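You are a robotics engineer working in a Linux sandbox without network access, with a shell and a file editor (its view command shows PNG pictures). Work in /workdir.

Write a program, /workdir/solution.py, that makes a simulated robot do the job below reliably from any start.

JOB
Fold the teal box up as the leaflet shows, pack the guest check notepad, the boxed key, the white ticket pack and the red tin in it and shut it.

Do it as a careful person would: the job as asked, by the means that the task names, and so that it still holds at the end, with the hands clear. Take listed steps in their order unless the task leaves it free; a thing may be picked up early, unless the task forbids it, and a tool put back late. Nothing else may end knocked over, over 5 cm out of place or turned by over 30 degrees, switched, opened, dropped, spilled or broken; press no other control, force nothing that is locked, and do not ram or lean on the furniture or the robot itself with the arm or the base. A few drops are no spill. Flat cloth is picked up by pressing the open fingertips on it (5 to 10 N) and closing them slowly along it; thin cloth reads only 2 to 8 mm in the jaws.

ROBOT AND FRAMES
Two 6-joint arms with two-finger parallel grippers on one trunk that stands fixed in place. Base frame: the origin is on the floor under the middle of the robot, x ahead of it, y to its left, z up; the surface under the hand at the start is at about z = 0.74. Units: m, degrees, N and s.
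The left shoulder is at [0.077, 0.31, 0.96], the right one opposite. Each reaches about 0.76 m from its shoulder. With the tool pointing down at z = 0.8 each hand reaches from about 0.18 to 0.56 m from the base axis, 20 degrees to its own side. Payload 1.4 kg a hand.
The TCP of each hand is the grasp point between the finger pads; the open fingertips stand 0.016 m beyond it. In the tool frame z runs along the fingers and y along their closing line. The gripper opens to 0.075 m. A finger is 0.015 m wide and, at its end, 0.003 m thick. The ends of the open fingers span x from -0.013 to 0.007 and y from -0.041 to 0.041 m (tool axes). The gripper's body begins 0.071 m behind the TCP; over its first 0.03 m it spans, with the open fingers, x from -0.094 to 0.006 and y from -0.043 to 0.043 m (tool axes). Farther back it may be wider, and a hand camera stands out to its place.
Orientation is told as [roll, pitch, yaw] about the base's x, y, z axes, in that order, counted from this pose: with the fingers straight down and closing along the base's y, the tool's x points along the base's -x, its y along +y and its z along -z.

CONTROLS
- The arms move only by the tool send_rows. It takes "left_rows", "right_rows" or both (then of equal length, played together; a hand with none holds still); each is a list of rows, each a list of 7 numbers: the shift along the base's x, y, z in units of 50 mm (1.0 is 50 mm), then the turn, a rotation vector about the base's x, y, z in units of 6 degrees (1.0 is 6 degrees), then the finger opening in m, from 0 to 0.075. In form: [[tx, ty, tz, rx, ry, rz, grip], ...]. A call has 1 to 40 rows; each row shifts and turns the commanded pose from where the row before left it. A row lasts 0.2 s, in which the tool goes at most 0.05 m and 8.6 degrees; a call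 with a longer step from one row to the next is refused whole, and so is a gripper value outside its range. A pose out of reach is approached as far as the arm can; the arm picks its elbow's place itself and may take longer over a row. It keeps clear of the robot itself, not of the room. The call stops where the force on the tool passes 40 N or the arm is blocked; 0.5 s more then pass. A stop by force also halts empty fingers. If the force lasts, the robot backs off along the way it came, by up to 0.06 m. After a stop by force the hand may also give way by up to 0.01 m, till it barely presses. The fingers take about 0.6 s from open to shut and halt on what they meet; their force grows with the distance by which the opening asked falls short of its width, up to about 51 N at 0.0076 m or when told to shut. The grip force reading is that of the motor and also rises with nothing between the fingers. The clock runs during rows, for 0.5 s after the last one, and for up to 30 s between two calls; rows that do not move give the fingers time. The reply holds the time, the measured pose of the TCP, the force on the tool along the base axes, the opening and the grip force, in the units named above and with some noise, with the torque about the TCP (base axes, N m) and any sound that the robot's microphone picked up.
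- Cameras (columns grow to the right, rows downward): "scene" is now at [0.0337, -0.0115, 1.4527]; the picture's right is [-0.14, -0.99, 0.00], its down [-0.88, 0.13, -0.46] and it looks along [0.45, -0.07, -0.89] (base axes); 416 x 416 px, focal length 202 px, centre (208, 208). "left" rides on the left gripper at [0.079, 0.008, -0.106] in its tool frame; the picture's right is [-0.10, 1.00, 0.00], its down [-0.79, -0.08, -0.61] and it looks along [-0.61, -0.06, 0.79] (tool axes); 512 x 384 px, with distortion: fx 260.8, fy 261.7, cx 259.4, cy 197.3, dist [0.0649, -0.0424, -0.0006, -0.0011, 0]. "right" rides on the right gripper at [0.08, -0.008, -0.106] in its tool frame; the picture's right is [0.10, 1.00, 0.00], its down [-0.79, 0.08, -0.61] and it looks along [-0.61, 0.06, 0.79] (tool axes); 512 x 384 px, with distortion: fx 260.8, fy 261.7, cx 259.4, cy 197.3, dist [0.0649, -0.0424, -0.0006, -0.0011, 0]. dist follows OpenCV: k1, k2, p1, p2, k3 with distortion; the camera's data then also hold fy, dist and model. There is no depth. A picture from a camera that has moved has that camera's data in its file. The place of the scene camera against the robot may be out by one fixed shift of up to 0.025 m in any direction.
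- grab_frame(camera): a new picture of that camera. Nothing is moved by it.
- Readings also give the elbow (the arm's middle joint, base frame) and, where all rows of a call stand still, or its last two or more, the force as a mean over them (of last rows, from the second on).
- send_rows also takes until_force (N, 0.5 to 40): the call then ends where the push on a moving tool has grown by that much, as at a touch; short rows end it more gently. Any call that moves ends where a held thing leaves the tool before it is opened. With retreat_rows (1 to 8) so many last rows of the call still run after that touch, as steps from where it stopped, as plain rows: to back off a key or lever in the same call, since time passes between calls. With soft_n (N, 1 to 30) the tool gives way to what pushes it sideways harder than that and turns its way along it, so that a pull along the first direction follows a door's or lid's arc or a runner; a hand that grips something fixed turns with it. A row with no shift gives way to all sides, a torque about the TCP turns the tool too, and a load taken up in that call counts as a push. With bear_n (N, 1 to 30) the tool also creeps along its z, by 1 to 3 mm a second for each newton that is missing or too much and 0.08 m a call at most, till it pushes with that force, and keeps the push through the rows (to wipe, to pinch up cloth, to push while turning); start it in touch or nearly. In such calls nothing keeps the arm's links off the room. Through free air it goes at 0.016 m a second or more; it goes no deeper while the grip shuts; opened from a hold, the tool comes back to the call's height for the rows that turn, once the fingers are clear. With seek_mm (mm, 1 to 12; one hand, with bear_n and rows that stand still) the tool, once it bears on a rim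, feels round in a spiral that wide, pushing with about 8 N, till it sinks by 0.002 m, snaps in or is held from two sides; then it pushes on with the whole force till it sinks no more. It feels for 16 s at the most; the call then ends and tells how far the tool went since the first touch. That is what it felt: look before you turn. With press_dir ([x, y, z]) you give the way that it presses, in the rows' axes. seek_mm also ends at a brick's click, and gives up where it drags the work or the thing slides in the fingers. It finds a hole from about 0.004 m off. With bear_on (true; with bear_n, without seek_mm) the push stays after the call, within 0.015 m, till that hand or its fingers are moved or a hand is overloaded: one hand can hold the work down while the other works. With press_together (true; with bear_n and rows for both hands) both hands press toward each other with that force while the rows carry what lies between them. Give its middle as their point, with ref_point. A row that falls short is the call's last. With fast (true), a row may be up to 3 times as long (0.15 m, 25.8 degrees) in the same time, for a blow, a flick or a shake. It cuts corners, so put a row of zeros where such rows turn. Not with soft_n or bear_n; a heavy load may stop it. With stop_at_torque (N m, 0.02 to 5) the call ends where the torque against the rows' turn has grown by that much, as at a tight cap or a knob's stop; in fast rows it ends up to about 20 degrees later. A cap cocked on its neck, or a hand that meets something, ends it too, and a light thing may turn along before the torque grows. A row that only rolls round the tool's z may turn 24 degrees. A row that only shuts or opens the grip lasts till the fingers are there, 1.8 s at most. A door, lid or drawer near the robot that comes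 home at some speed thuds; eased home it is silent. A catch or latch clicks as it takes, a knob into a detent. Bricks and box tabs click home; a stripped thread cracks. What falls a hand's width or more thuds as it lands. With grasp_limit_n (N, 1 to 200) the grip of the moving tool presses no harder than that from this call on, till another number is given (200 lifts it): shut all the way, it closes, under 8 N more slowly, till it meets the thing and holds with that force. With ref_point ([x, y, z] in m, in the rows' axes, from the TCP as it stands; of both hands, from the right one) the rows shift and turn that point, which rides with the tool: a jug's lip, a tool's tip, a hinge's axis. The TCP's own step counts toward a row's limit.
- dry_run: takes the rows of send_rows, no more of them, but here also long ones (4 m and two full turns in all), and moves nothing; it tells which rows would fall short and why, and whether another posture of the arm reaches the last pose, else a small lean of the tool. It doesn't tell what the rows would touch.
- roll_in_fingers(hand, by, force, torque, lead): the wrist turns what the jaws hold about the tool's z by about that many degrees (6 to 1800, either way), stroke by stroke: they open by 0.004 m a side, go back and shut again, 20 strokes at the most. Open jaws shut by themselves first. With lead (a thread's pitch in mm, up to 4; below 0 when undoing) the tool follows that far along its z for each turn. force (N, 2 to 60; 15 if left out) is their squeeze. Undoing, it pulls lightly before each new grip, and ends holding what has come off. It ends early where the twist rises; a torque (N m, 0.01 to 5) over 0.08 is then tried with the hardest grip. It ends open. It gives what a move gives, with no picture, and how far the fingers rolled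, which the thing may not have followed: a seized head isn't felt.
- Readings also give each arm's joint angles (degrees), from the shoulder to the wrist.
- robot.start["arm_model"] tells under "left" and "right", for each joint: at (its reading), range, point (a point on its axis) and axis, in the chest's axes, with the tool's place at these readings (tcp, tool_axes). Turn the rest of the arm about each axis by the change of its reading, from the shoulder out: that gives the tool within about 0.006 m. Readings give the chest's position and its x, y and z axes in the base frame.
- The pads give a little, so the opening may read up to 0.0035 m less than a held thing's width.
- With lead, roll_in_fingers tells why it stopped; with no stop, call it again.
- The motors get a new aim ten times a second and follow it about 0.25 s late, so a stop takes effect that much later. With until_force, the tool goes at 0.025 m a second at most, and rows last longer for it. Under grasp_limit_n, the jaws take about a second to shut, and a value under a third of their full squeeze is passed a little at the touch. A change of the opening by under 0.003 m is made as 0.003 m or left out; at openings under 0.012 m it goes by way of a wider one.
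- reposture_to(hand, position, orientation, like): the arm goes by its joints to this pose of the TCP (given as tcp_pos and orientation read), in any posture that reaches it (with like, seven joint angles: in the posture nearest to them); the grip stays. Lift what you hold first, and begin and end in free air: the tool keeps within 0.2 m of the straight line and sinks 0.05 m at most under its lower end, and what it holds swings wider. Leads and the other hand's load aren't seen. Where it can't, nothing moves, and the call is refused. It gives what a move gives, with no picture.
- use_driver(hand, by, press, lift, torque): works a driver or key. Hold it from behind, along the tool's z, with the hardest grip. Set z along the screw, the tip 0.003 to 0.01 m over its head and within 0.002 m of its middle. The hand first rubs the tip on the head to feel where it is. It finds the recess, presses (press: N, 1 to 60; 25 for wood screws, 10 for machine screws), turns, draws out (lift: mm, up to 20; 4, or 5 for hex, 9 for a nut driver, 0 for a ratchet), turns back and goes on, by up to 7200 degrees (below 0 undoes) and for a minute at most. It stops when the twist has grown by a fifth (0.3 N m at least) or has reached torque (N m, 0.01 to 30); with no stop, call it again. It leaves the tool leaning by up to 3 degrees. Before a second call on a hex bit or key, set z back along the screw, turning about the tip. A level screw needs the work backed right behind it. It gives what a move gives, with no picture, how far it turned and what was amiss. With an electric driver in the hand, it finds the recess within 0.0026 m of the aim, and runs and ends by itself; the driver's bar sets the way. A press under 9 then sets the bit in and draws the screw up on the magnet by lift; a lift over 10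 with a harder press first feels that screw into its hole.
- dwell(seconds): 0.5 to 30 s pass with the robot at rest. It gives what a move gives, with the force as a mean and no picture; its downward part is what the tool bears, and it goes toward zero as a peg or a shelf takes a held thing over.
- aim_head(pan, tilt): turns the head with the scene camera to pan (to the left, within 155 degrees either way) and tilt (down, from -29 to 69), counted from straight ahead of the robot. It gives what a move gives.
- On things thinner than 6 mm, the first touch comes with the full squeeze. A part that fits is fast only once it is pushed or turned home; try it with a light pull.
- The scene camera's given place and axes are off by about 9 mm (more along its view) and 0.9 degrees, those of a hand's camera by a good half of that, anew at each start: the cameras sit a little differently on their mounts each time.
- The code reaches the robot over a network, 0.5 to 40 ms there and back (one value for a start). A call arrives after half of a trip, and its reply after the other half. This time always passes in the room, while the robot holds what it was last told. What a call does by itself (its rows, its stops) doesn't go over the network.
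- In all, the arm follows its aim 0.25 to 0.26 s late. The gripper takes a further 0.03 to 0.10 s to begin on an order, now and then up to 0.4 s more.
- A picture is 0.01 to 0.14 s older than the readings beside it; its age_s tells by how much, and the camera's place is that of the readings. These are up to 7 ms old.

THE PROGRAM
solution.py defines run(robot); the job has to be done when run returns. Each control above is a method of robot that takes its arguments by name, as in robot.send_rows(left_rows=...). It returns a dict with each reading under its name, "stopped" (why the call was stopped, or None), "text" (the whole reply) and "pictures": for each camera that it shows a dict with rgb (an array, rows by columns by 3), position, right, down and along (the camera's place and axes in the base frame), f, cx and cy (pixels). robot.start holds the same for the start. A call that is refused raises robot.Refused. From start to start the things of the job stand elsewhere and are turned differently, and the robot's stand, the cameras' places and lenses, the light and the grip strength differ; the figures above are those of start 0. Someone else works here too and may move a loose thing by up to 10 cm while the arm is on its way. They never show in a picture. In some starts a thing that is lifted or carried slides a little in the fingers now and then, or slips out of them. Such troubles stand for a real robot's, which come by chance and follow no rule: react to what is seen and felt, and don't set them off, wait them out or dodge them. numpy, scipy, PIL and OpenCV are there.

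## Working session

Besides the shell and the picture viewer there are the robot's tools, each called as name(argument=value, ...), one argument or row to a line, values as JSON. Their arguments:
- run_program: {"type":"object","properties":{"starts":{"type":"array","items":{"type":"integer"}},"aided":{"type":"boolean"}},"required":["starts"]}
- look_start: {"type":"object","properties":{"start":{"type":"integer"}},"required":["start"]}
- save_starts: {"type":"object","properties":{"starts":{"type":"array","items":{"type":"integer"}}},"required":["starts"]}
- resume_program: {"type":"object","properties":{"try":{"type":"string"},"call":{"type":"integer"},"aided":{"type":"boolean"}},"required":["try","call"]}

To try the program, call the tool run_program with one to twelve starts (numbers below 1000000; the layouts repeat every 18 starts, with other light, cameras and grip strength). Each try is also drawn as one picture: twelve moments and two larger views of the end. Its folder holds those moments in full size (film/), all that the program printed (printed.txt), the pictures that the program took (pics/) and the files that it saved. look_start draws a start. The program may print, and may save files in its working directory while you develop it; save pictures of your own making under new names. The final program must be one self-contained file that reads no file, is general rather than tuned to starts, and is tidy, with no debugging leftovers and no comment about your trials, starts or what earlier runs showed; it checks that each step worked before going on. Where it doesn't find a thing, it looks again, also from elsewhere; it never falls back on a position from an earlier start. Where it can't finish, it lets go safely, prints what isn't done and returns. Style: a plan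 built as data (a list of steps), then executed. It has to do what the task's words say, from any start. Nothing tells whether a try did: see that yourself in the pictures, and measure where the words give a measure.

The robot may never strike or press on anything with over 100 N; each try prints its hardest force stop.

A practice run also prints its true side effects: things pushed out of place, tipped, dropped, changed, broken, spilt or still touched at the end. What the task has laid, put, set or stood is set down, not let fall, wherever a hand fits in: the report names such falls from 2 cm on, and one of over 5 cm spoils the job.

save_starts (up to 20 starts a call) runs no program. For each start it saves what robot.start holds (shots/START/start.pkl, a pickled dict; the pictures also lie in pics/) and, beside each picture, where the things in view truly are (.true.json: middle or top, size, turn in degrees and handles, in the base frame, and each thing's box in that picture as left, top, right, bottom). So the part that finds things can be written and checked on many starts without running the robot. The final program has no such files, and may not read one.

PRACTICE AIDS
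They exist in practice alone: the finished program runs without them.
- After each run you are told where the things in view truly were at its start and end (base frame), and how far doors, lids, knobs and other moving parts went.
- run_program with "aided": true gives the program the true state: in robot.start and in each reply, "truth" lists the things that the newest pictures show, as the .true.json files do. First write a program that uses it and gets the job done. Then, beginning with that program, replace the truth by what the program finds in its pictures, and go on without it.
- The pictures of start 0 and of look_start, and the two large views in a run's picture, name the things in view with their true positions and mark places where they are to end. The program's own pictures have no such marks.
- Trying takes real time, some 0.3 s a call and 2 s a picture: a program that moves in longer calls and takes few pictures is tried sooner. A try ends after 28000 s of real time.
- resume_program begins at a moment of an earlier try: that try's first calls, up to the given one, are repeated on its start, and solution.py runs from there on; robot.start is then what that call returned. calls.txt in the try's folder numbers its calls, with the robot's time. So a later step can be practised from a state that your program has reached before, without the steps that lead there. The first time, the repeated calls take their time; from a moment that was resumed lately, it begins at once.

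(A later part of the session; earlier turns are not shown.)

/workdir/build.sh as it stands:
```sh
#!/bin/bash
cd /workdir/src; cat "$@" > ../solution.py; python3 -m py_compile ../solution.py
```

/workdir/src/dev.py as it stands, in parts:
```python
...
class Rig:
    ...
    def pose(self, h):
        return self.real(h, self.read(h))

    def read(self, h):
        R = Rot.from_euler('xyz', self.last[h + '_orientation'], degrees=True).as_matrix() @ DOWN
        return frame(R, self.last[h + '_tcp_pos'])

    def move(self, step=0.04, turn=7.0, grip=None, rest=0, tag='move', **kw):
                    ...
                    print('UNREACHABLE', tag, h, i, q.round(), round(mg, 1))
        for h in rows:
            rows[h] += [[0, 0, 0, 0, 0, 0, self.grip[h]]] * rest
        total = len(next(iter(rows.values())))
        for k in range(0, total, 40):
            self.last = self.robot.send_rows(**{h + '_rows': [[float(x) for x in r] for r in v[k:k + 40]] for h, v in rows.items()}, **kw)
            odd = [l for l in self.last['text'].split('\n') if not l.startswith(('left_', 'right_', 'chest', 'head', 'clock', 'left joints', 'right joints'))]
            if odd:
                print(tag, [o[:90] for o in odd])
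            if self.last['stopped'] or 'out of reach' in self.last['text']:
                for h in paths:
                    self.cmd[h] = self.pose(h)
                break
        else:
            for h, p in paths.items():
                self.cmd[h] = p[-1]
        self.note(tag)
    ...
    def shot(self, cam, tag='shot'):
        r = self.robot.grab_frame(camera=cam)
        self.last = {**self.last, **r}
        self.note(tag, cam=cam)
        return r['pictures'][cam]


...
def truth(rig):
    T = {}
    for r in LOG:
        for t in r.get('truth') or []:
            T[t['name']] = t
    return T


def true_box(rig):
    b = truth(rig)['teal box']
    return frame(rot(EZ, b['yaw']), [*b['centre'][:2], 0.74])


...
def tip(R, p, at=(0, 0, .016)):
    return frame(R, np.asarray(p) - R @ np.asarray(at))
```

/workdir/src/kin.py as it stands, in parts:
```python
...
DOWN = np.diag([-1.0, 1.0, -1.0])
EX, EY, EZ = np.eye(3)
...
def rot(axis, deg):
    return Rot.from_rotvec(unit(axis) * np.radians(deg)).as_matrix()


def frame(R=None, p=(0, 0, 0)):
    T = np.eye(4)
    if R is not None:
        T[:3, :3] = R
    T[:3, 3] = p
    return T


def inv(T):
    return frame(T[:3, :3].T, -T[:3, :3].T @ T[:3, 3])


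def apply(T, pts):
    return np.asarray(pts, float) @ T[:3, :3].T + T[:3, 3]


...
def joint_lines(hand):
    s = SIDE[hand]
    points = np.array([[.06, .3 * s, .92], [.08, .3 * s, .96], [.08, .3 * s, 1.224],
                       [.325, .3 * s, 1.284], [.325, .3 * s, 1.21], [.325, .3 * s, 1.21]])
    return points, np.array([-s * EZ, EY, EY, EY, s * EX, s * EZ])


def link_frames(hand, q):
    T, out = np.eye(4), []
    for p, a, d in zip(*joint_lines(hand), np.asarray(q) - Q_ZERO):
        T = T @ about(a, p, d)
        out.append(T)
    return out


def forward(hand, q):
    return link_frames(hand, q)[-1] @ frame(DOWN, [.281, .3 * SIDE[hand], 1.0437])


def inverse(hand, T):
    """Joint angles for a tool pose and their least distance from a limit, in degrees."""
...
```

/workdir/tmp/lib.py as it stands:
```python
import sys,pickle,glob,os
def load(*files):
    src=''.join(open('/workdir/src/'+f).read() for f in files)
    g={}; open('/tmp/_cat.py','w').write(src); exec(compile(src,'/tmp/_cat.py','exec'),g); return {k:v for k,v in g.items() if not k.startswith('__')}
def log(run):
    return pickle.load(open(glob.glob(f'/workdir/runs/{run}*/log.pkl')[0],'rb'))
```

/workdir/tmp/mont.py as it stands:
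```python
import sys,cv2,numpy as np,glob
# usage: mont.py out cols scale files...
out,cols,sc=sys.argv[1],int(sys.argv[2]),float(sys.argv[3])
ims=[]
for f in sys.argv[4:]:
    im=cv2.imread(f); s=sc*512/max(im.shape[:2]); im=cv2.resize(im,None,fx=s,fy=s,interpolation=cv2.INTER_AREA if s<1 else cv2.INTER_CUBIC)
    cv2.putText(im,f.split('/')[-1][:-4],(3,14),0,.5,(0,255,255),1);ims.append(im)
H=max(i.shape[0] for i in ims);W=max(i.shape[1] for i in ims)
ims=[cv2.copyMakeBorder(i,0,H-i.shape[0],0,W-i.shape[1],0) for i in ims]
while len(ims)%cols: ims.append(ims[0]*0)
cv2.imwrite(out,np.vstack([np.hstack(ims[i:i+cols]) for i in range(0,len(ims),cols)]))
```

run_program(
  starts=[15],
  aided=true,
)

```text
start 15: the program ran to its end; ended at 97 s after 58 calls; force stops 0; side effects: none; picture: runs/008_start15/film.png
truly, at the start (base frame, m): teal box middle [0.387, -0.188, 0.741], turned -18.0 degrees; guest check notepad middle [0.439, 0.121, 0.75], turned -90.0 degrees; teal box inside top [0.387, -0.186, 0.742], turned -18.0 degrees; boxed key middle [0.315, 0.125, 0.748], turned 63.0 degrees; white ticket pack middle [0.612, 0.144, 0.748], turned 91.0 degrees; red tin middle [0.598, 0.233, 0.748], turned 119.0 degrees; teal box left back ear middle [0.297, -0.051, 0.741], turned to 0.0 degrees (shut 90.0, open 0.0); teal box left side middle [0.265, -0.147, 0.741], turned to 0.0 degrees (shut 90.0, open 0.0); teal box back wall middle [0.419, -0.09, 0.741], turned to -0.0 degrees (shut 90.0, open 0.0); teal box left lid wing middle [0.338, 0.044, 0.741], turned to 0.0 degrees (shut 90.0, open 0.0); teal box lid middle [0.449, 0.003, 0.741], turned to -0.0 degrees (shut 90.0, open 0.0); teal box left front ear middle [0.233, -0.244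, 0.741], turned to 0.0 degrees (shut 90.0, open 0.0); teal box front wall middle [0.355, -0.285, 0.741], turned to -0.0 degrees (shut 90.0, open 0.0); teal box wall top middle [0.346, -0.313, 0.741], turned to -0.0 degrees (shut 90.0, open 0.0); teal box right back ear middle [0.54, -0.131, 0.741], turned to 0.0 degrees (shut 90.0, open 0.0); teal box right side middle [0.509, -0.228, 0.741], turned to -0.0 degrees (shut 90.0, open 0.0)
truly, at the end (base frame, m): teal box middle [0.4, -0.194, 0.741], turned -16.0 degrees; guest check notepad middle [0.441, 0.117, 0.75], turned -88.0 degrees; teal box inside top [0.4, -0.193, 0.742], turned -16.0 degrees; boxed key middle [0.315, 0.125, 0.748], turned 63.0 degrees; white ticket pack middle [0.612, 0.144, 0.748], turned 91.0 degrees; red tin middle [0.598, 0.233, 0.748], turned 119.0 degrees; teal box right side middle [0.523, -0.23, 0.741], turned to 0.1 degrees (shut 90.0, open 0.0); teal box right front ear middle [0.495, -0.327, 0.741], turned to 0.0 degrees (shut 90.0, open 0.0); teal box right back ear middle [0.551, -0.132, 0.741], turned to 0.3 degrees (shut 90.0, open 0.0); teal box front wall middle [0.372, -0.292, 0.741], turned to 0.1 degrees (shut 90.0, open 0.0); teal box back wall middle [0.428, -0.096, 0.741], turned to 0.0 degrees (shut 90.0, open 0.0); teal box wall top middle [0.363, -0.321, 0.741], turned to 0.0 degrees (shut 90.0, open 0.0); teal box inner wall middle [0.355, -0.349, 0.741], turned to 0.0 degrees (shut 90.0, open 0.0); teal box right lid wing middle [0.571, -0.03, 0.741], turned to 0.0 degrees (shut 90.0, open 0.0); teal box left side middle [0.276, -0.158, 0.741], turned to 0.1 degrees (shut 90.0, open 0.0); teal box lid middle [0.456, -0.001, 0.741], turned to -0.0 degrees (shut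 90.0, open 0.0)
truly, parts that move: teal box left back ear turns from 90 (shut) to 0 (open) degrees: 0 at the start, 0 to 0 on the way, 0 at the end; teal box left side turns from 90 (shut) to 0 (open) degrees: 0 at the start, 0 to 0.1 on the way, 0.1 at the end; teal box back wall turns from 90 (shut) to 0 (open) degrees: -0 at the start, -0 to 0.1 on the way, 0 at the end; teal box left lid wing turns from 90 (shut) to 0 (open) degrees: 0 at the start, 0 to 0 on the way, 0 at the end; teal box lid turns from 90 (shut) to 0 (open) degrees: -0 at the start, -0 to -0 on the way, -0 at the end; teal box left front ear turns from 90 (shut) to 0 (open) degrees: 0 at the start, 0 to 0.1 on the way, 0.1 at the end; teal box front wall turns from 90 (shut) to 0 (open) degrees: -0 at the start, -0 to 0.1 on the way, 0.1 at the end; teal box wall top turns from 90 (shut) to 0 (open) degrees: -0 at the start, -0 to -0 on the way, 0 at the end
83] side 8.5 [0.389, -0.189, 0.741] [0.4, 0.9, 11.5] 0.0675 4.1
tilt 10 in [0.1048 0.0023] out [0.1379 0.0079] side 0.1 [0.397, -0.193, 0.741] [-0.4, 2.5, 9.8] 0.0336 0.9
tilt 20 in [0.1105 0.0024] out [0.1193 0.0061] side 0.1 [0.404, -0.195, 0.741] [1.6, 0.8, 4.3] 0.0095 0.0
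tilt 30 in [0.113  0.0015] out [0.113  0.0015] side 0.1 [0.406, -0.196, 0.741] [-0.1, 0.0, 5.4] 0.0 39.1
tilt 40 in [0.1114 0.0018] out [0.1114 0.0018] side 0.1 [0.406, -0.196, 0.741] [0.4, -0.7, 4.5] 0.0 40.0
open in [0.1149 0.0025] out [0.1659 0.0564] side 0.1 [0.406, -0.196, 0.741] [0.3, -0.5, 6.4] 0.0742 0.1
upright in [0.1144 0.0031] out [0.1887 0.0084] side 0.1 [0.406, -0.196, 0.741] [1.8, 0.1, 6.3] 0.0745 0.1
close 0.06 in [0.1144 0.003 ] out [0.1759 0.0062] side 0.1 [0.406, -0.196, 0.741] [0.0, -0.9, 4.4] 0.0616 0.0
close 0.05 in [0.1147 0.003 ] out [0.1664 0.0059] side 0.1 [0.406, -0.196, 0.741] [1.0, -0.6, 4.2] 0.0518 0.0
close 0.04 in [0.1149 0.0028] out [0.154  0.0048] side 0.1 [0.406, -0.196, 0.741] [1.8, 0.1, 4.6] 0.0392 0.2
close 0.03 in [0.1155 0.0028] out [0.1451 0.0043] side 0.1 [0.407, -0.196, 0.741] [3.0, 0.6, 6.6] 0.0297 0.1
close 0.02 in [0.1159 0.0027] out [0.1357 0.0038] side 0.1 [0.407, -0.197, 0.741] [1.7, 0.6, 5.0] 0.0199 0.1
close 0.01 in [0.1151 0.0027] out [0.1257 0.0033] side 0.1 [0.407, -0.197, 0.741] [1.7, -0.4, 4.8] 0.0106 0.1
close 0 in [0.1146 0.0025] out [0.1146 0.0025] side 0.1 [0.407, -0.197, 0.741] [3.2, 0.5, 5.0] 0.0 18.0
tilt 0 in [0.1001 0.0032] out [0.1001 0.0032] side 0.1 [0.406, -0.197, 0.741] [1.0, 0.1, -0.5] 0.0 18.2
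open in [0.0802 0.0073] out [0.1398 0.0076] side 0.1 [0.406, -0.197, 0.741] [-1.6, 0.0, 0.0] 0.0596 0.1
tilt 15 in [0.0975 0.0051] out [0.0975 0.0051] side 0.0 [0.407, -0.198, 0.741] [0.3, 0.5, -1.2] 0.0 14.9
open in [0.0798 0.0077] out [0.14  0.008] side 0.0 [0.404, -0.196, 0.741] [-1.0, -0.3, 0.7] 0.0602 0.1
tilt 30 in [0.0982 0.0056] out [0.0982 0.0056] side 0.1 [0.404, -0.196, 0.741] [2.5, 0.5, -0.8] 0.0 39.2
open in [0.0797 0.0085] out [0.1396 0.0087] side 0.1 [0.4, -0.194, 0.741] [-0.6, 0.2, 0.0] 0.0599 0.1
tilt 45 in [0.0987 0.0082] out [0.0989 0.0084] side 0.0 [0.402, -0.194, 0.741] [0.5, -0.5, -0.1] 0.0003 0.0
open in [0.0789 0.0086] out [0.1391 0.0088] side 0.1 [0.4, -0.194, 0.741] [-0.9, -0.7, 0.4] 0.0602 0.0
later in [0.0793 0.0088] out [0.1392 0.0089] side 0.1 [0.4, -0.194, 0.741] [-0.5, -0.1, 0.5] 0.0599 0.0
later in [0.0793 0.0088] out [0.1392 0.0089] side 0.1 [0.4, -0.194, 0.741] [-0.5, -0.1, 0.5] 0.0599 0.0
```

```bash
cd /workdir; d=$(ls -d runs/* | tail -1); head -9 $d/printed.txt | cut -c1-200;  python3 tmp/mont.py tmp/a.png 4 .6 $(ls $d/pics/*right.png | sed -n 3,18p)
```

```text
down in [0.0893 0.0024] out [0.1643 0.0005] side 0.0 [0.387, -0.188, 0.741] [-4.1, -0.1, 9.8] 0.075 0.1
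squeeze in [0.0939 0.0025] out [0.1614 0.0008] side 0.1 [0.389, -0.189, 0.741] [0.3, 1.1, 9.9] 0.0675 4.9
tilt 5 in [0.0934 0.0021] out [0.1606 0.0083] side 8.5 [0.389, -0.189, 0.741] [0.4, 0.9, 11.5] 0.0675 4.1
tilt 10 in [0.1048 0.0023] out [0.1379 0.0079] side 0.1 [0.397, -0.193, 0.741] [-0.4, 2.5, 9.8] 0.0336 0.9
tilt 20 in [0.1105 0.0024] out [0.1193 0.0061] side 0.1 [0.404, -0.195, 0.741] [1.6, 0.8, 4.3] 0.0095 0.0
tilt 30 in [0.113  0.0015] out [0.113  0.0015] side 0.1 [0.406, -0.196, 0.741] [-0.1, 0.0, 5.4] 0.0 39.1
tilt 40 in [0.1114 0.0018] out [0.1114 0.0018] side 0.1 [0.406, -0.196, 0.741] [0.4, -0.7, 4.5] 0.0 40.0
open in [0.1149 0.0025] out [0.1659 0.0564] side 0.1 [0.406, -0.196, 0.741] [0.3, -0.5, 6.4] 0.0742 0.1
upright in [0.1144 0.0031] out [0.1887 0.0084] side 0.1 [0.406, -0.196, 0.741] [1.8, 0.1, 6.3] 0.0745 0.1
```

View /workdir/tmp/a.png

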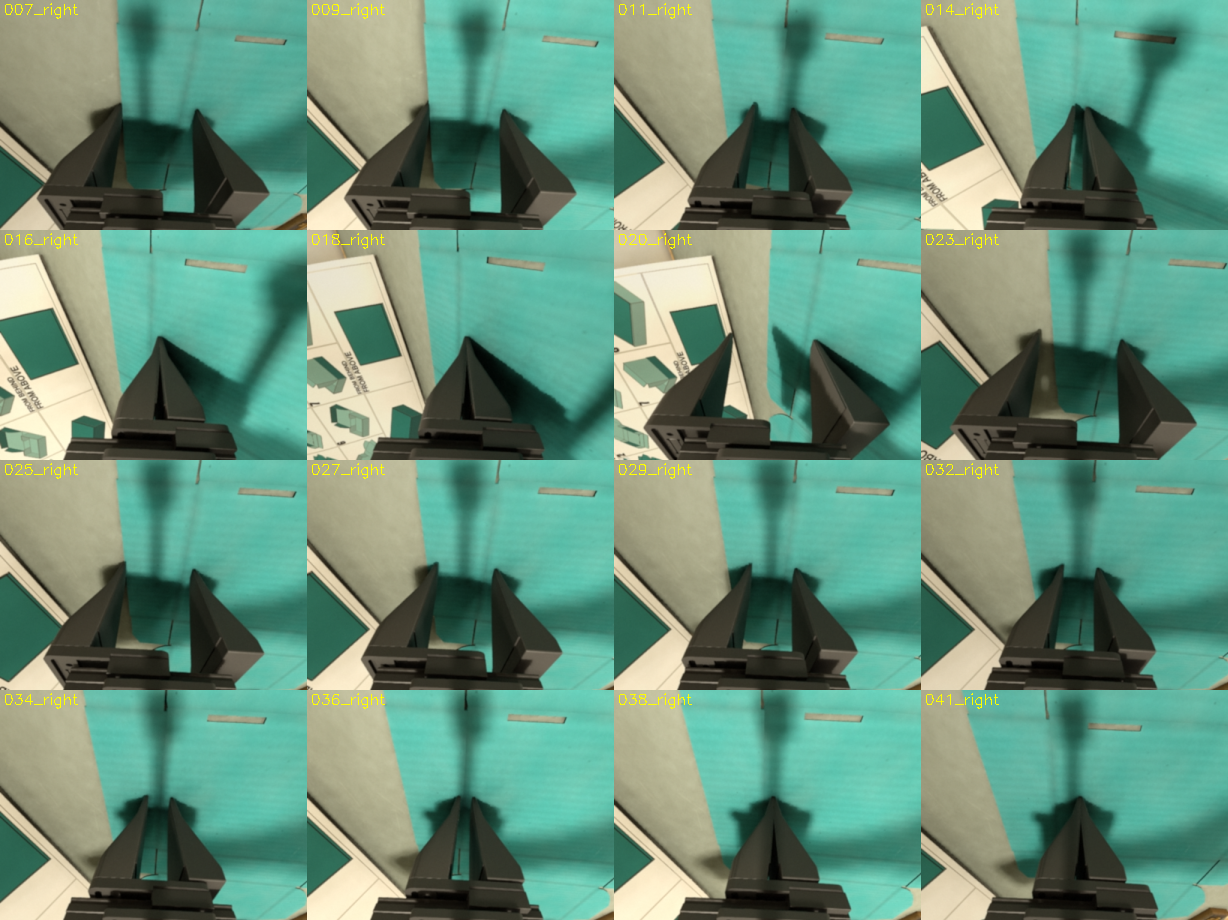

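```bash
cd /workdir/tmp; cat > stiff.py <<'E'
from lib import *
globals().update(load('kin.py'))
np.set_printoptions(precision=2,suppress=True,linewidth=200)
OFF = {'left': [-0.48,0.11,1.12,-2.45,-1.74,0.58], 'right': [1.27,-0.79,0.71,-2.69,1.82,-3.63]}
def jac(h,q):
    fr=link_frames(h,q);pts,ax=joint_lines(h);p=forward(h,q)[:3,3]
    return np.array([np.r_[np.cross(f[:3,:3]@a,p-apply(f,c)),f[:3,:3]@a] for f,c,a in zip(fr,pts,ax)]).T
for run in ('007','008'):
  for r in log(run)[:30]:
    if r['tag']!='move': continue
    h='right';q=np.array(r[h+'_joint angles'])[[0,1,3,4,5,6]];qc=inverse(h,r['cmd'][h])[0]-OFF[h]
    tau=jac(h,q).T@np.r_[r[h+'_contact_force'],r[h+'_wrist_torque']]
    print(q-qc,tau,r[h+'_contact_force'])
E
python3 stiff.py | head -28
cd ..; cat > src/e4.py <<'E'


def main(rig):
    np.set_printoptions(precision=4, suppress=True)
    s = 1
    rig.move(right=frame(DOWN, [.35, -.25, .9]))
    for F, depth, t0 in ((7, -.04, -2), (10, -.05, -2), (14, -.06, -2)):
        rig.shot('right')
        B = true_box(rig) @ frame(None, [.004, 0, 0])
        Bm = B[:3, :3]
        def RR(tilt):
            return Bm @ rot(EY, -s * tilt) @ rot(EZ, 90) @ DOWN
        sgn = np.sign((RR(0).T @ Bm @ EX)[1]) * s
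        def P(x, z, tilt, g):
            return tip(RR(tilt), apply(B, [s * x, 0, z]), (0, -sgn * g / 2, .016))
        def show(tag):
            g = rig.last['right_finger_gap']
            T = inv(B) @ rig.pose('right')
            rig.shot('right')
            t = truth(rig)
            print(tag, 'in', apply(T, (0, -sgn * g / 2, .016))[::2], 'out', apply(T, (0, sgn * g / 2, .016))[::2], 'side', t['teal box right side']['now'], t['teal box']['centre'], rig.last['right_contact_force'], g, rig.last['right_grip_force'])
            return t['teal box right side']['now']
        rig.move(right=P(.087, .04, t0, .075), grip={'right': .075}, rest=1)
        rig.move(right=P(.087, depth, t0, .075), step=.01, rest=2)
        show('down')
        rig.move(right=P(.088, depth, t0, .070), grip={'right': 0.0}, grasp_limit_n=F, rest=5)
        show('squeeze')
        for t in (3, 6, 9, 12, 16, 22, 30):
            rig.move(right=P(.088, depth, t, rig.last['right_finger_gap']), turn=3)
            a = show(f'tilt {t}')
            if a < 1:
                break
        rig.move(right=P(.085, .01, t, .075), grip={'right': .075}, rest=3)
        rig.move(right=P(.085, .08, 0, .075))
        if show('open') > 3:
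            break
E
./build.sh kin.py dev.py e4.py
```

```text
[-0.07 -0.05 -0.33  0.11  0.07  0.14] [-0.07 -0.39 -0.22  0.01  0.01  0.06] [0.2, 0.0, 0.9]
[-0.07 -0.27 -0.45  0.45  0.07  0.04] [-0.34 -0.92 -0.47  0.    0.22  0.01] [0.2, -0.7, 2.0]
[-0.17 -1.35 -0.68  1.65  0.17  0.04] [ 0.18 -2.55 -1.2   0.11  0.19  0.06] [-0.4, 0.4, 5.7]
[-0.07 -2.38 -0.89  3.    0.37  0.14] [ 0.32 -2.98 -1.18  0.4   0.12  0.1 ] [-1.2, 0.6, 7.2]
[-0.26 -2.24 -1.46  2.53  0.68 -0.04] [ 0.05 -3.67 -1.94  0.19  0.12  0.05] [1.5, 0.5, 8.5]
[-0.3  -2.32 -1.41  2.48  0.59 -0.17] [-0.25 -3.55 -1.73  0.32  0.27 -0.01] [0.7, -0.4, 8.8]
[-0.12 -2.52 -1.02  1.81  1.05 -0.26] [-0.04 -3.52 -1.82  0.11  0.25 -0.05] [0.5, 0.0, 8.6]
[-0.   -2.68 -0.59  1.67  1.46 -0.3 ] [ 0.22 -3.53 -1.8   0.07  0.23 -0.07] [0.0, 0.5, 8.9]
[ 0.08 -2.49 -0.8   2.04  1.81 -0.45] [ 0.31 -3.71 -1.79  0.02  0.29 -0.06] [-0.8, 0.6, 9.6]
[ 0.22 -2.74 -0.22  0.92  2.01 -0.27] [-0.23 -2.54 -0.72  0.52  0.37  0.09] [-2.0, -0.7, 7.3]
[ 0.13 -2.53 -0.52  0.58  2.22 -0.07] [-0.1  -2.9  -1.01  0.55  0.32  0.03] [-1.4, -0.5, 7.7]
[-0.06 -2.72 -0.48  0.13  1.62 -0.06] [-0.3  -3.47 -2.06 -0.18  0.4  -0.1 ] [1.6, -0.5, 7.7]
[ 0.01 -0.03  0.4  -0.44  0.62  0.01] [ 0.24  0.34  0.14 -0.05 -0.08 -0.02] [-0.1, 0.5, -0.9]
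[ 0.01 -0.03  0.4  -0.44  0.62  0.01] [-0.09 -0.   -0.24 -0.25  0.05 -0.06] [0.9, -0.1, -0.5]
[ 0.04 -0.25 -0.18  0.26  0.12  0.14] [-0.12  0.02  0.26  0.24  0.03  0.05] [-1.0, -0.4, 0.4]
[-0.19 -0.35  0.21 -0.33 -0.04  0.03] [-0.16  0.19  0.93  0.92  0.01  0.17] [-3.6, -0.8, 1.0]
[-0.09 -3.1  -0.77  3.39  0.26  0.13] [ 0.25 -3.38 -0.6   1.32  0.08  0.16] [-4.1, -0.1, 9.8]
[-0.02 -2.58 -1.58  3.89  0.76  0.2 ] [ 0.48 -4.03 -1.8   0.58 -0.01  0.03] [0.3, 1.1, 9.9]
[-0.08 -2.45 -1.98  4.65  0.6   0.02] [ 0.34 -4.63 -2.22  0.44  0.06  0.01] [0.4, 0.9, 11.5]
[ 0.2  -2.73 -1.12  4.59  0.54  0.1 ] [ 1.11 -3.93 -1.95  0.2  -0.08  0.01] [-0.4, 2.5, 9.8]
[ 0.33 -2.58 -0.53  1.58  2.61 -0.36] [ 0.26 -2.08 -1.61 -0.51  0.22 -0.15] [1.6, 0.8, 4.3]
[-0.13 -1.9  -1.01 -0.8   3.33 -0.99] [ 0.01 -2.18 -1.19 -0.37  0.46 -0.11] [-0.1, 0.0, 5.4]
[-0.54 -1.93 -0.69 -2.89  3.18 -1.1 ] [-0.33 -1.83 -1.01 -0.45  0.58 -0.18] [0.4, -0.7, 4.5]
[ 0.03 -1.74 -0.92 -3.35  3.88 -1.18] [-0.28 -2.64 -1.52 -0.56  0.66 -0.23] [0.3, -0.5, 6.4]
[-0.09 -2.62 -1.4  -1.66  2.36 -0.37] [-0.03 -3.04 -1.81 -0.17  0.22 -0.11] [1.8, 0.1, 6.3]
[-0.14 -1.98 -1.38 -1.51  1.67 -0.33] [-0.43 -1.81 -0.77  0.25  0.27  0.01] [0.0, -0.9, 4.4]
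[-0.16 -2.03 -1.06 -1.88  1.78 -0.44] [-0.34 -1.99 -1.15 -0.09  0.25 -0.05] [1.0, -0.6, 4.2]
[-0.18 -2.11 -0.87 -1.89  1.59 -0.56] [-0.06 -2.3  -1.51 -0.27  0.16 -0.09] [1.8, 0.1, 4.6]
```

run_program(
  starts=[15],
  aided=true,
)

```text
start 15: the program ran to its end; ended at 39 s after 47 calls; force stops 0; side effects: none; picture: runs/009_start15/film.png
truly, at the start (base frame, m): teal box middle [0.387, -0.188, 0.741], turned -18.0 degrees; guest check notepad middle [0.439, 0.121, 0.75], turned -90.0 degrees; teal box inside top [0.387, -0.186, 0.742], turned -18.0 degrees; boxed key middle [0.315, 0.125, 0.748], turned 63.0 degrees; white ticket pack middle [0.612, 0.144, 0.748], turned 91.0 degrees; red tin middle [0.598, 0.233, 0.748], turned 119.0 degrees; teal box left back ear middle [0.297, -0.051, 0.741], turned to 0.0 degrees (shut 90.0, open 0.0); teal box left side middle [0.265, -0.147, 0.741], turned to 0.0 degrees (shut 90.0, open 0.0); teal box back wall middle [0.419, -0.09, 0.741], turned to -0.0 degrees (shut 90.0, open 0.0); teal box left lid wing middle [0.338, 0.044, 0.741], turned to 0.0 degrees (shut 90.0, open 0.0); teal box lid middle [0.449, 0.003, 0.741], turned to -0.0 degrees (shut 90.0, open 0.0); teal box left front ear middle [0.233, -0.244, 0.741], turned to 0.0 degrees (shut 90.0, open 0.0); teal box front wall middle [0.355, -0.285, 0.741], turned to -0.0 degrees (shut 90.0, open 0.0); teal box wall top middle [0.346, -0.313, 0.741], turned to -0.0 degrees (shut 90.0, open 0.0); teal box right back ear middle [0.54, -0.131, 0.741], turned to 0.0 degrees (shut 90.0, open 0.0); teal box right side middle [0.509, -0.228, 0.741], turned to -0.0 degrees (shut 90.0, open 0.0)
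truly, at the end (base frame, m): teal box middle [0.403, -0.189, 0.741], turned -18.0 degrees; guest check notepad middle [0.453, 0.12, 0.75], turned -90.0 degrees; teal box inside top [0.403, -0.187, 0.742], turned -18.0 degrees; boxed key middle [0.315, 0.125, 0.748], turned 63.0 degrees; white ticket pack middle [0.612, 0.144, 0.748], turned 91.0 degrees; red tin middle [0.598, 0.233, 0.748], turned 119.0 degrees; teal box right side middle [0.525, -0.228, 0.747], turned to 11.8 degrees (shut 90.0, open 0.0); teal box right front ear middle [0.493, -0.325, 0.747], turned to -0.0 degrees (shut 90.0, open 0.0); teal box right back ear middle [0.556, -0.132, 0.747], turned to 0.2 degrees (shut 90.0, open 0.0); teal box front wall middle [0.371, -0.286, 0.741], turned to 0.0 degrees (shut 90.0, open 0.0); teal box back wall middle [0.435, -0.091, 0.741], turned to 0.0 degrees (shut 90.0, open 0.0); teal box wall top middle [0.362, -0.314, 0.741], turned to -0.0 degrees (shut 90.0, open 0.0); teal box inner wall middle [0.353, -0.342, 0.741], turned to 0.0 degrees (shut 90.0, open 0.0); teal box right lid wing middle [0.579, -0.031, 0.741], turned to 0.1 degrees (shut 90.0, open 0.0); teal box lid middle [0.465, 0.002, 0.741], turned to 0.0 degrees (shut 90.0, open 0.0); leaflet middle [0.748, -0.113, 0.873], turned -90.0 degrees
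truly, parts that move: teal box left back ear turns from 90 (shut) to 0 (open) degrees: 0 at the start, 0 to 0 on the way, 0 at the end; teal box left side turns from 90 (shut) to 0 (open) degrees: 0 at the start, 0 to 0.1 on the way, 0.1 at the end; teal box back wall turns from 90 (shut) to 0 (open) degrees: -0 at the start, -0 to 0.2 on the way, 0 at the end; teal box left lid wing turns from 90 (shut) to 0 (open) degrees: 0 at the start, 0 to 0 on the way, 0 at the end; teal box lid turns from 90 (shut) to 0 (open) degrees: -0 at the start, -0.2 to -0 on the way, 0 at the end; teal box left front ear turns from 90 (shut) to 0 (open) degrees: 0 at the start, 0 to 0.2 on the way, 0.2 at the end; teal box front wall turns from 90 (shut) to 0 (open) degrees: -0 at the start, -0 to 0.2 on the way, 0 at the end; teal box wall top turns from 90 (shut) to 0 (open) degrees: -0 at the start, -0 to -0 on the way, -0 at the end
down in [0.0885 0.0018] out [ 0.1635 -0.0001] side 0.1 [0.387, -0.188, 0.741] [-4.0, 0.4, 15.9] 0.075 0.1
squeeze in [0.092  0.0019] out [0.1609 0.0002] side 0.2 [0.389, -0.188, 0.741] [-1.3, -0.3, 14.3] 0.0689 7.6
tilt 3 in [0.0925 0.0017] out [0.1609 0.0058] side 6.1 [0.389, -0.188, 0.741] [0.8, 0.6, 16.2] 0.0686 7.0
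tilt 6 in [0.0926 0.002 ] out [0.1607 0.0096] side 10.0 [0.389, -0.188, 0.741] [1.8, 1.4, 16.0] 0.0686 6.5
tilt 9 in [0.0925 0.0015] out [0.1598 0.0133] side 14.5 [0.389, -0.188, 0.741] [-1.4, 1.6, 18.9] 0.0683 5.0
tilt 12 in [0.1029 0.0011] out [0.131  0.0071] side 1.4 [0.398, -0.192, 0.741] [-7.1, 1.2, 18.3] 0.0288 1.0
tilt 16 in [0.1121 0.0007] out [0.1121 0.0007] side 1.6 [0.408, -0.195, 0.741] [-6.1, 1.0, 16.5] 0.0 7.2
tilt 22 in [0.1117 0.0007] out [0.1117 0.0007] side 1.6 [0.408, -0.195, 0.741] [-5.1, 0.1, 16.7] 0.0 6.9
tilt 30 in [0.1118 0.0008] out [0.1118 0.0008] side 1.6 [0.409, -0.195, 0.741] [-4.6, 1.0, 13.5] 0.0 6.8
open in [0.083  0.0826] out [0.1578 0.0824] side 1.6 [0.4, -0.192, 0.741] [-5.3, -0.8, -1.1] 0.0748 0.1
down in [0.0889 0.002 ] out [0.1634 0.0001] side 1.6 [0.4, -0.192, 0.741] [-4.5, 0.0, 16.9] 0.0745 0.1
squeeze in [0.0907 0.002 ] out [0.1613 0.0002] side 1.6 [0.402, -0.192, 0.741] [0.5, 0.9, 17.5] 0.0706 6.1
tilt 3 in [0.094  0.0017] out [0.1604 0.0064] side 8.7 [0.402, -0.192, 0.741] [-1.0, 1.2, 19.3] 0.0666 11.2
tilt 6 in [0.0939 0.0016] out [0.1599 0.0095] side 12.1 [0.402, -0.192, 0.741] [-2.5, 0.7, 19.8] 0.0664 10.2
tilt 9 in [0.0939 0.0015] out [0.1589 0.0135] side 16.6 [0.402, -0.192, 0.741] [-0.8, 2.2, 21.7] 0.0661 8.8
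tilt 12 in [0.0941 0.0012] out [0.1581 0.0167] side 20.7 [0.402, -0.192, 0.741] [-3.3, 1.2, 22.6] 0.0658 7.1
tilt 16 in [0.0987 0.0012] out [0.1563 0.0206] side 25.1 [0.402, -0.192, 0.741] [-5.2, 1.5, 21.4] 0.0608 6.4
tilt 22 in [0.1075 0.0011] out [0.1541 0.0244] side 29.8 [0.402, -0.192, 0.741] [-8.2, -0.2, 20.4] 0.0521 8.9
tilt 30 in [0.1189 0.002 ] out [0.1586 0.0336] side 41.1 [0.413, -0.193, 0.741] [-3.4, 0.9, 18.0] 0.0507 12.5
open in [0.0815 0.0824] out [0.156  0.0823] side 11.8 [0.403, -0.189, 0.741] [-6.1, -0.5, -0.4] 0.0745 0.1
```

```bash
cd /workdir; cat > src/e5.py <<'E'


def main(rig):
    np.set_printoptions(precision=4, suppress=True)
    s = 1
    S = {}
    def look():
        rig.shot('right')
        S['B'] = true_box(rig) @ frame(None, [.004, 0, 0])
    look()
    def RR(tilt):
        return S['B'][:3, :3] @ rot(EY, -s * tilt) @ rot(EZ, 90) @ DOWN
    sgn = np.sign((RR(0).T @ S['B'][:3, :3] @ EX)[1]) * s
    def P(x, z, tilt, g):
        return tip(RR(tilt), apply(S['B'], [s * x, 0, z]), (0, -sgn * g / 2, .016))
    def show(tag):
        g = rig.last['right_finger_gap']
        T = inv(S['B']) @ rig.pose('right')
        rig.shot('right')
        t = truth(rig)
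        print(tag, 't', rig.last['clock'], 'in', apply(T, (0, -sgn * g / 2, .016))[::2], 'side', t['teal box right side']['now'], t['teal box']['centre'], t['teal box']['tilt'], rig.last['right_contact_force'], g, rig.last['right_grip_force'])
        return t['teal box right side']['now']
    show('start')
    for k in range(2):
        rig.move(right=P(.087, .04, -2, .075), grip={'right': .075}, rest=1)
        rig.move(right=P(.087, -.04, -2, .075), step=.01, rest=2)
        rig.move(right=P(.088, -.04, -2, .065), grip={'right': 0.0}, grasp_limit_n=12, rest=5)
        show('squeeze')
        for t in (15, 30):
            rig.move(right=P(.088, -.04, t, rig.last['right_finger_gap']), turn=3)
            show(f'tilt {t}')
        if rig.last['right_finger_gap'] < .01:
            break
        rig.move(right=P(.09, .0, 30, .075), grip={'right': .075}, rest=3)
        show('open')
        rig.move(right=P(.085, .04, 0, .075))
        show('up')
        look()
    rig.move(right=P(.094, -.02, -2, .075), grip={'right': .075}, step=.01, rest=1)
    for g in (.05, .04, .03, .02, .01, 0):
        rig.move(right=P(.094, -.02, -2, g), grip={'right': g}, grasp_limit_n=30, rest=2)
        show(f'close {g}')
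    for t in (0, 20, 40, 50):
        look()
        rig.move(right=P(.099, .003, 0, 0), grip={'right': 0.0}, step=.005, rest=2)
        rig.move(right=P(.099, .003, t, 0), grip={'right': 0.0}, step=.01, rest=2)
        show(f'tilt {t}')
        rig.move(right=P(.09, .006, t, .07), grip={'right': .07}, step=.01, rest=1)
        rig.move(right=P(.085, .006, 0, .07), step=.01, rest=1)
        show('open')
    for k in range(2):
        rig.robot.dwell(seconds=15)
        show('later')
E
./build.sh kin.py dev.py e5.py; sed -i "s/print(tag, \[o\[:90\] for o in odd\])/print(tag, [o[:120] for o in odd])/" src/dev.py
```

```text
(no output)
```

resume_program(
  try="009_start15",
  call=47,
  aided=true,
)

```text
start 15: the program ran to its end; ended at 136 s after 73 calls; force stops 0; side effects: none; picture: runs/010_start15/film.png
truly, at the start (base frame, m): teal box middle [0.387, -0.188, 0.741], turned -18.0 degrees; guest check notepad middle [0.439, 0.121, 0.75], turned -90.0 degrees; teal box inside top [0.387, -0.186, 0.742], turned -18.0 degrees; boxed key middle [0.315, 0.125, 0.748], turned 63.0 degrees; white ticket pack middle [0.612, 0.144, 0.748], turned 91.0 degrees; red tin middle [0.598, 0.233, 0.748], turned 119.0 degrees; teal box left back ear middle [0.297, -0.051, 0.741], turned to 0.0 degrees (shut 90.0, open 0.0); teal box left side middle [0.265, -0.147, 0.741], turned to 0.0 degrees (shut 90.0, open 0.0); teal box back wall middle [0.419, -0.09, 0.741], turned to -0.0 degrees (shut 90.0, open 0.0); teal box left lid wing middle [0.338, 0.044, 0.741], turned to 0.0 degrees (shut 90.0, open 0.0); teal box lid middle [0.449, 0.003, 0.741], turned to -0.0 degrees (shut 90.0, open 0.0); teal box left front ear middle [0.233,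 -0.244, 0.741], turned to 0.0 degrees (shut 90.0, open 0.0); teal box front wall middle [0.355, -0.285, 0.741], turned to -0.0 degrees (shut 90.0, open 0.0); teal box wall top middle [0.346, -0.313, 0.741], turned to -0.0 degrees (shut 90.0, open 0.0); teal box right back ear middle [0.54, -0.131, 0.741], turned to 0.0 degrees (shut 90.0, open 0.0); teal box right side middle [0.509, -0.228, 0.741], turned to -0.0 degrees (shut 90.0, open 0.0)
truly, at the end (base frame, m): teal box middle [0.368, -0.169, 0.741], turned -23.0 degrees; guest check notepad middle [0.436, 0.138, 0.75], turned -95.0 degrees; teal box inside top [0.368, -0.168, 0.742], turned -23.0 degrees; boxed key middle [0.313, 0.126, 0.748], turned 63.0 degrees; white ticket pack middle [0.612, 0.144, 0.748], turned 91.0 degrees; red tin middle [0.598, 0.233, 0.748], turned 119.0 degrees; teal box right side middle [0.469, -0.211, 0.767], turned to 71.0 degrees (shut 90.0, open 0.0); teal box right front ear middle [0.43, -0.305, 0.767], turned to -0.1 degrees (shut 90.0, open 0.0); teal box right back ear middle [0.508, -0.118, 0.767], turned to 0.2 degrees (shut 90.0, open 0.0); teal box front wall middle [0.329, -0.264, 0.741], turned to 0.2 degrees (shut 90.0, open 0.0); teal box back wall middle [0.407, -0.075, 0.741], turned to 0.0 degrees (shut 90.0, open 0.0); teal box wall top middle [0.317, -0.291, 0.741], turned to 0.1 degrees (shut 90.0, open 0.0); teal box inner wall middle [0.306, -0.318, 0.741], turned to 0.0 degrees (shut 90.0, open 0.0); teal box right lid wing middle [0.556, -0.026, 0.741], turned to 0.2 degrees (shut 90.0, open 0.0); teal box lid middle [0.445, 0.016, 0.741], turned to -0.0 degrees (shut 90.0, open 0.0); teal box left side middle [0.249, -0.12, 0.741], turned to 0.9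 degrees (shut 90.0, open 0.0)
truly, parts that move: teal box left back ear turns from 90 (shut) to 0 (open) degrees: 0 at the start, 0 to 0 on the way, 0 at the end; teal box left side turns from 90 (shut) to 0 (open) degrees: 0 at the start, 0 to 2 on the way, 0.9 at the end; teal box back wall turns from 90 (shut) to 0 (open) degrees: -0 at the start, -0 to 0.2 on the way, 0 at the end; teal box left lid wing turns from 90 (shut) to 0 (open) degrees: 0 at the start, 0 to 0 on the way, 0 at the end; teal box lid turns from 90 (shut) to 0 (open) degrees: -0 at the start, -0.2 to -0 on the way, -0 at the end; teal box left front ear turns from 90 (shut) to 0 (open) degrees: 0 at the start, 0 to 0 on the way, 0 at the end; teal box front wall turns from 90 (shut) to 0 (open) degrees: -0 at the start, -0 to 0.4 on the way, 0.2 at the end; teal box wall top turns from 90 (shut) to 0 (open) degrees: -0 at the start, -0.1 to 0.1 on the way, 0.1 at the end
0019] side 31.4 [0.403, -0.188, 0.741] 0 [-1.7, 0.9, 18.0] 0.0515 8.0
tilt 30 t 48.5 in [0.113  0.0025] side 50.7 [0.41, -0.189, 0.741] 0 [-6.7, 0.0, 17.0] 0.049 12.5
open t 50.1 in [0.1019 0.0035] side 20.7 [0.405, -0.188, 0.741] 0 [0.2, 0.2, 0.9] 0.075 0.1
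up t 51.6 in [0.0873 0.0395] side 20.7 [0.404, -0.188, 0.741] 0 [-5.9, -0.7, 0.5] 0.075 0.2
squeeze t 57.0 in [0.0931 0.0019] side 21.0 [0.405, -0.188, 0.741] 0 [-5.3, -0.3, 15.5] 0.0633 7.6
tilt 15 t 58.8 in [0.1046 0.0024] side 40.6 [0.404, -0.187, 0.741] 0 [-3.5, 2.0, 14.8] 0.0493 2.0
tilt 30 t 60.3 in [0.1098 0.0018] side 59.6 [0.409, -0.189, 0.741] 0 [-6.3, 1.1, 18.1] 0.0479 8.0
open t 61.9 in [0.1049 0.0036] side 25.7 [0.406, -0.188, 0.741] 0 [0.6, 0.8, 1.3] 0.0748 0.1
up t 63.5 in [0.0873 0.0383] side 25.7 [0.405, -0.187, 0.741] 0 [-4.7, -0.5, 0.6] 0.075 0.0
close 0.05 t 66.9 in [0.102  0.0025] side 26.5 [0.405, -0.187, 0.741] 0 [-5.8, -1.8, 7.5] 0.051 4.1
close 0.04 t 68.1 in [0.1069 0.0053] side 31.5 [0.403, -0.186, 0.741] 0 [-0.7, -0.5, 10.3] 0.0417 6.0
move ['stopped in row 3 (right hand): the held thing left the tool; the commanded pose is now the']
close 0.03 t 69.9 in [0.1098 0.0157] side 30.6 [0.393, -0.183, 0.741] 0 [1.5, 0.3, 0.9] 0.0297 0.5
close 0.02 t 71.8 in [0.112  0.0159] side 32.0 [0.392, -0.182, 0.741] 0 [3.9, 0.2, 12.9] 0.0244 21.0
close 0.01 t 73.0 in [0.1124 0.018 ] side 34.9 [0.392, -0.182, 0.741] 0 [1.7, -0.5, 12.9] 0.0224 26.6
close 0 t 74.2 in [0.1119 0.018 ] side 35.7 [0.392, -0.182, 0.741] 0 [2.6, -0.3, 13.1] 0.0224 25.9
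tilt 0 t 77.4 in [0.1208 0.0347] side 61.4 [0.392, -0.182, 0.741] 0 [1.3, -0.3, 12.1] 0.0098 28.4
open t 79.8 in [0.0895 0.0052] side 22.2 [0.375, -0.175, 0.741] 0 [0.9, 0.5, 0.6] 0.0694 0.0
tilt 20 t 84.2 in [0.1077 0.0263] side 112.9 [0.391, -0.179, 0.741] 0 [-4.2, 0.5, 11.9] 0.0014 25.8
open t 87.0 in [0.0834 0.0045] side 55.6 [0.387, -0.178, 0.741] 0 [-1.4, -0.6, 0.4] 0.07 0.1
tilt 40 t 91.7 in [0.099  0.0042] side 124.6 [0.384, -0.176, 0.742] 1 [1.1, 1.4, 5.9] 0.0017 33.3
open t 95.2 in [0.084  0.0039] side 64.3 [0.379, -0.173, 0.741] 0 [-1.2, 0.7, -0.2] 0.0706 0.0
tilt 50 t 100.9 in [0.1014 0.0088] side 132.5 [0.38, -0.171, 0.744] 2 [-0.7, 0.3, 9.9] 0.0022 31.6
open t 104.8 in [0.0847 0.005 ] side 71.0 [0.368, -0.169, 0.741] 0 [-0.2, -0.3, 0.3] 0.0694 0.0
later t 104.8 in [0.0847 0.005 ] side 71.0 [0.368, -0.169, 0.741] 0 [-0.2, -0.3, 0.3] 0.0694 0.0
later t 104.8 in [0.0847 0.005 ] side 71.0 [0.368, -0.169, 0.741] 0 [-0.2, -0.3, 0.3] 0.0694 0.0
```

```bash
cd /workdir/tmp; python3 -c "
from lib import *
L=log('010')
for r in L:
    if r['tag']=='shot':
        t={t['name']:t for t in r['truth']}.get('teal box right side',{})
        print(r['clock'],t.get('now'),r['right_contact_force'],r['right_wrist_torque'],r['right_finger_gap'],r['right_orientation'])
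" | tail -16; cd ..; d=runs/010_start15; python3 tmp/mont.py tmp/a.png 4 .7 $(ls $d/pics/*right.png | tail -16 | head -12)
```

```text
73.0 34.9 [1.7, -0.5, 12.9] [0.07, 0.37, -0.15] 0.0224 [0.1, -1.0, 65.5]
74.2 35.7 [2.6, -0.3, 13.1] [0.07, 0.36, -0.15] 0.0224 [-0.5, -1.3, 65.6]
74.2 35.7 [2.6, -0.3, 13.1] [0.07, 0.36, -0.15] 0.0224 [-0.5, -1.3, 65.6]
77.4 61.4 [1.3, -0.3, 12.1] [0.14, 0.13, -0.02] 0.0098 [-2.6, -1.4, 65.0]
79.8 22.2 [0.9, 0.5, 0.6] [0.0, 0.0, 0.01] 0.0694 [2.6, 0.0, 65.2]
79.8 22.2 [0.9, 0.5, 0.6] [0.0, 0.0, 0.01] 0.0694 [2.6, 0.0, 65.2]
84.2 112.9 [-4.2, 0.5, 11.9] [0.22, -0.13, 0.12] 0.0014 [-19.7, -1.4, 63.3]
87.0 55.6 [-1.4, -0.6, 0.4] [-0.02, -0.01, -0.01] 0.07 [3.0, 0.0, 62.1]
87.0 55.6 [-1.4, -0.6, 0.4] [-0.02, -0.01, -0.01] 0.07 [3.0, 0.0, 62.1]
91.7 124.6 [1.1, 1.4, 5.9] [0.28, 1.26, -0.45] 0.0017 [-35.8, -1.3, 64.3]
95.2 64.3 [-1.2, 0.7, -0.2] [-0.01, 0.01, 0.02] 0.0706 [3.2, 0.1, 62.4]
95.2 64.3 [-1.2, 0.7, -0.2] [-0.01, 0.01, 0.02] 0.0706 [3.2, 0.1, 62.4]
100.9 132.5 [-0.7, 0.3, 9.9] [0.83, 1.9, -0.32] 0.0022 [-46.1, -2.1, 65.5]
104.8 71.0 [-0.2, -0.3, 0.3] [-0.02, -0.01, -0.02] 0.0694 [3.2, 0.1, 62.2]
104.8 71.0 [-0.2, -0.3, 0.3] [-0.02, -0.01, -0.02] 0.0694 [3.2, 0.1, 62.2]
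104.8 71.0 [-0.2, -0.3, 0.3] [-0.02, -0.01, -0.02] 0.0694 [3.2, 0.1, 62.2]
```

View /workdir/tmp/a.png

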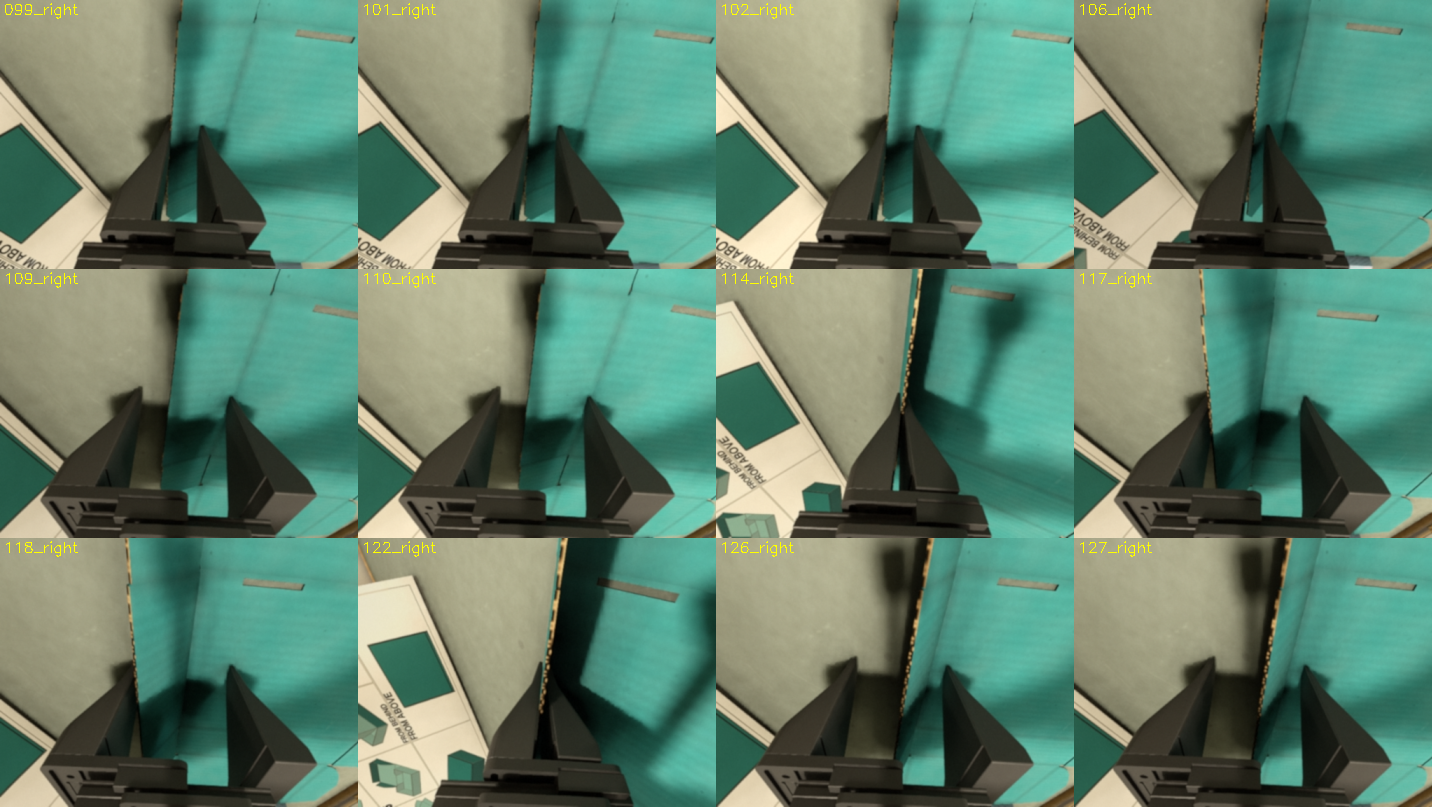

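```bash
cd /workdir; python3 - <<'E'
s=open('src/e5.py').read()
i=s.index("    for k in range(2):\n        rig.move(right=P(.087")
s=s[:i].replace("rig.last['right_grip_force'])","rig.last['right_wrist_torque'])")+'''    def release():
        rig.move(right=P(.10, .003, -15, 0.002), step=.01, rest=1)
        rig.move(right=P(.085, .006, 0, .06), grip={'right': .06}, step=.01, rest=2)
        show('open')
        look()
    for t, hold in ((20, 0), (20, 10), (20, 30), (30, 30), (30, 60)):
        rig.move(right=P(.099, .003, -10, 0), grip={'right': 0.0}, grasp_limit_n=200, step=.005, rest=2)
        rig.move(right=P(.099, -.004, t, 0), step=.01, rest=2)
        show(f'tilt {t} hold {hold}')
        for k in range(hold // 10):
            rig.robot.dwell(seconds=10)
        release()
    rig.move(right=P(.099, .003, -10, 0), grip={'right': 0.0}, step=.005, rest=2)
    for t in (0, 10, 20, 25, 30, 35, 40, 45, 50, 55):
        rig.move(right=P(.099, -.01, t, 0), step=.01, rest=3)
        show(f'tilt {t}')
    release()
    for k in range(3):
        rig.robot.dwell(seconds=30)
    show('later')
'''
open('src/e6.py','w').write(s)
E
./build.sh kin.py dev.py e6.py; tail -3 runs/010_start15/calls.txt; grep -n "87.0" runs/010_start15/calls.txt
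```

```text
118 120.4 s grab_frame
119 136.0 s dwell
120 136.0 s grab_frame
101:101 87.0 s send_rows
102:102 87.0 s grab_frame
103:103 87.0 s grab_frame
```

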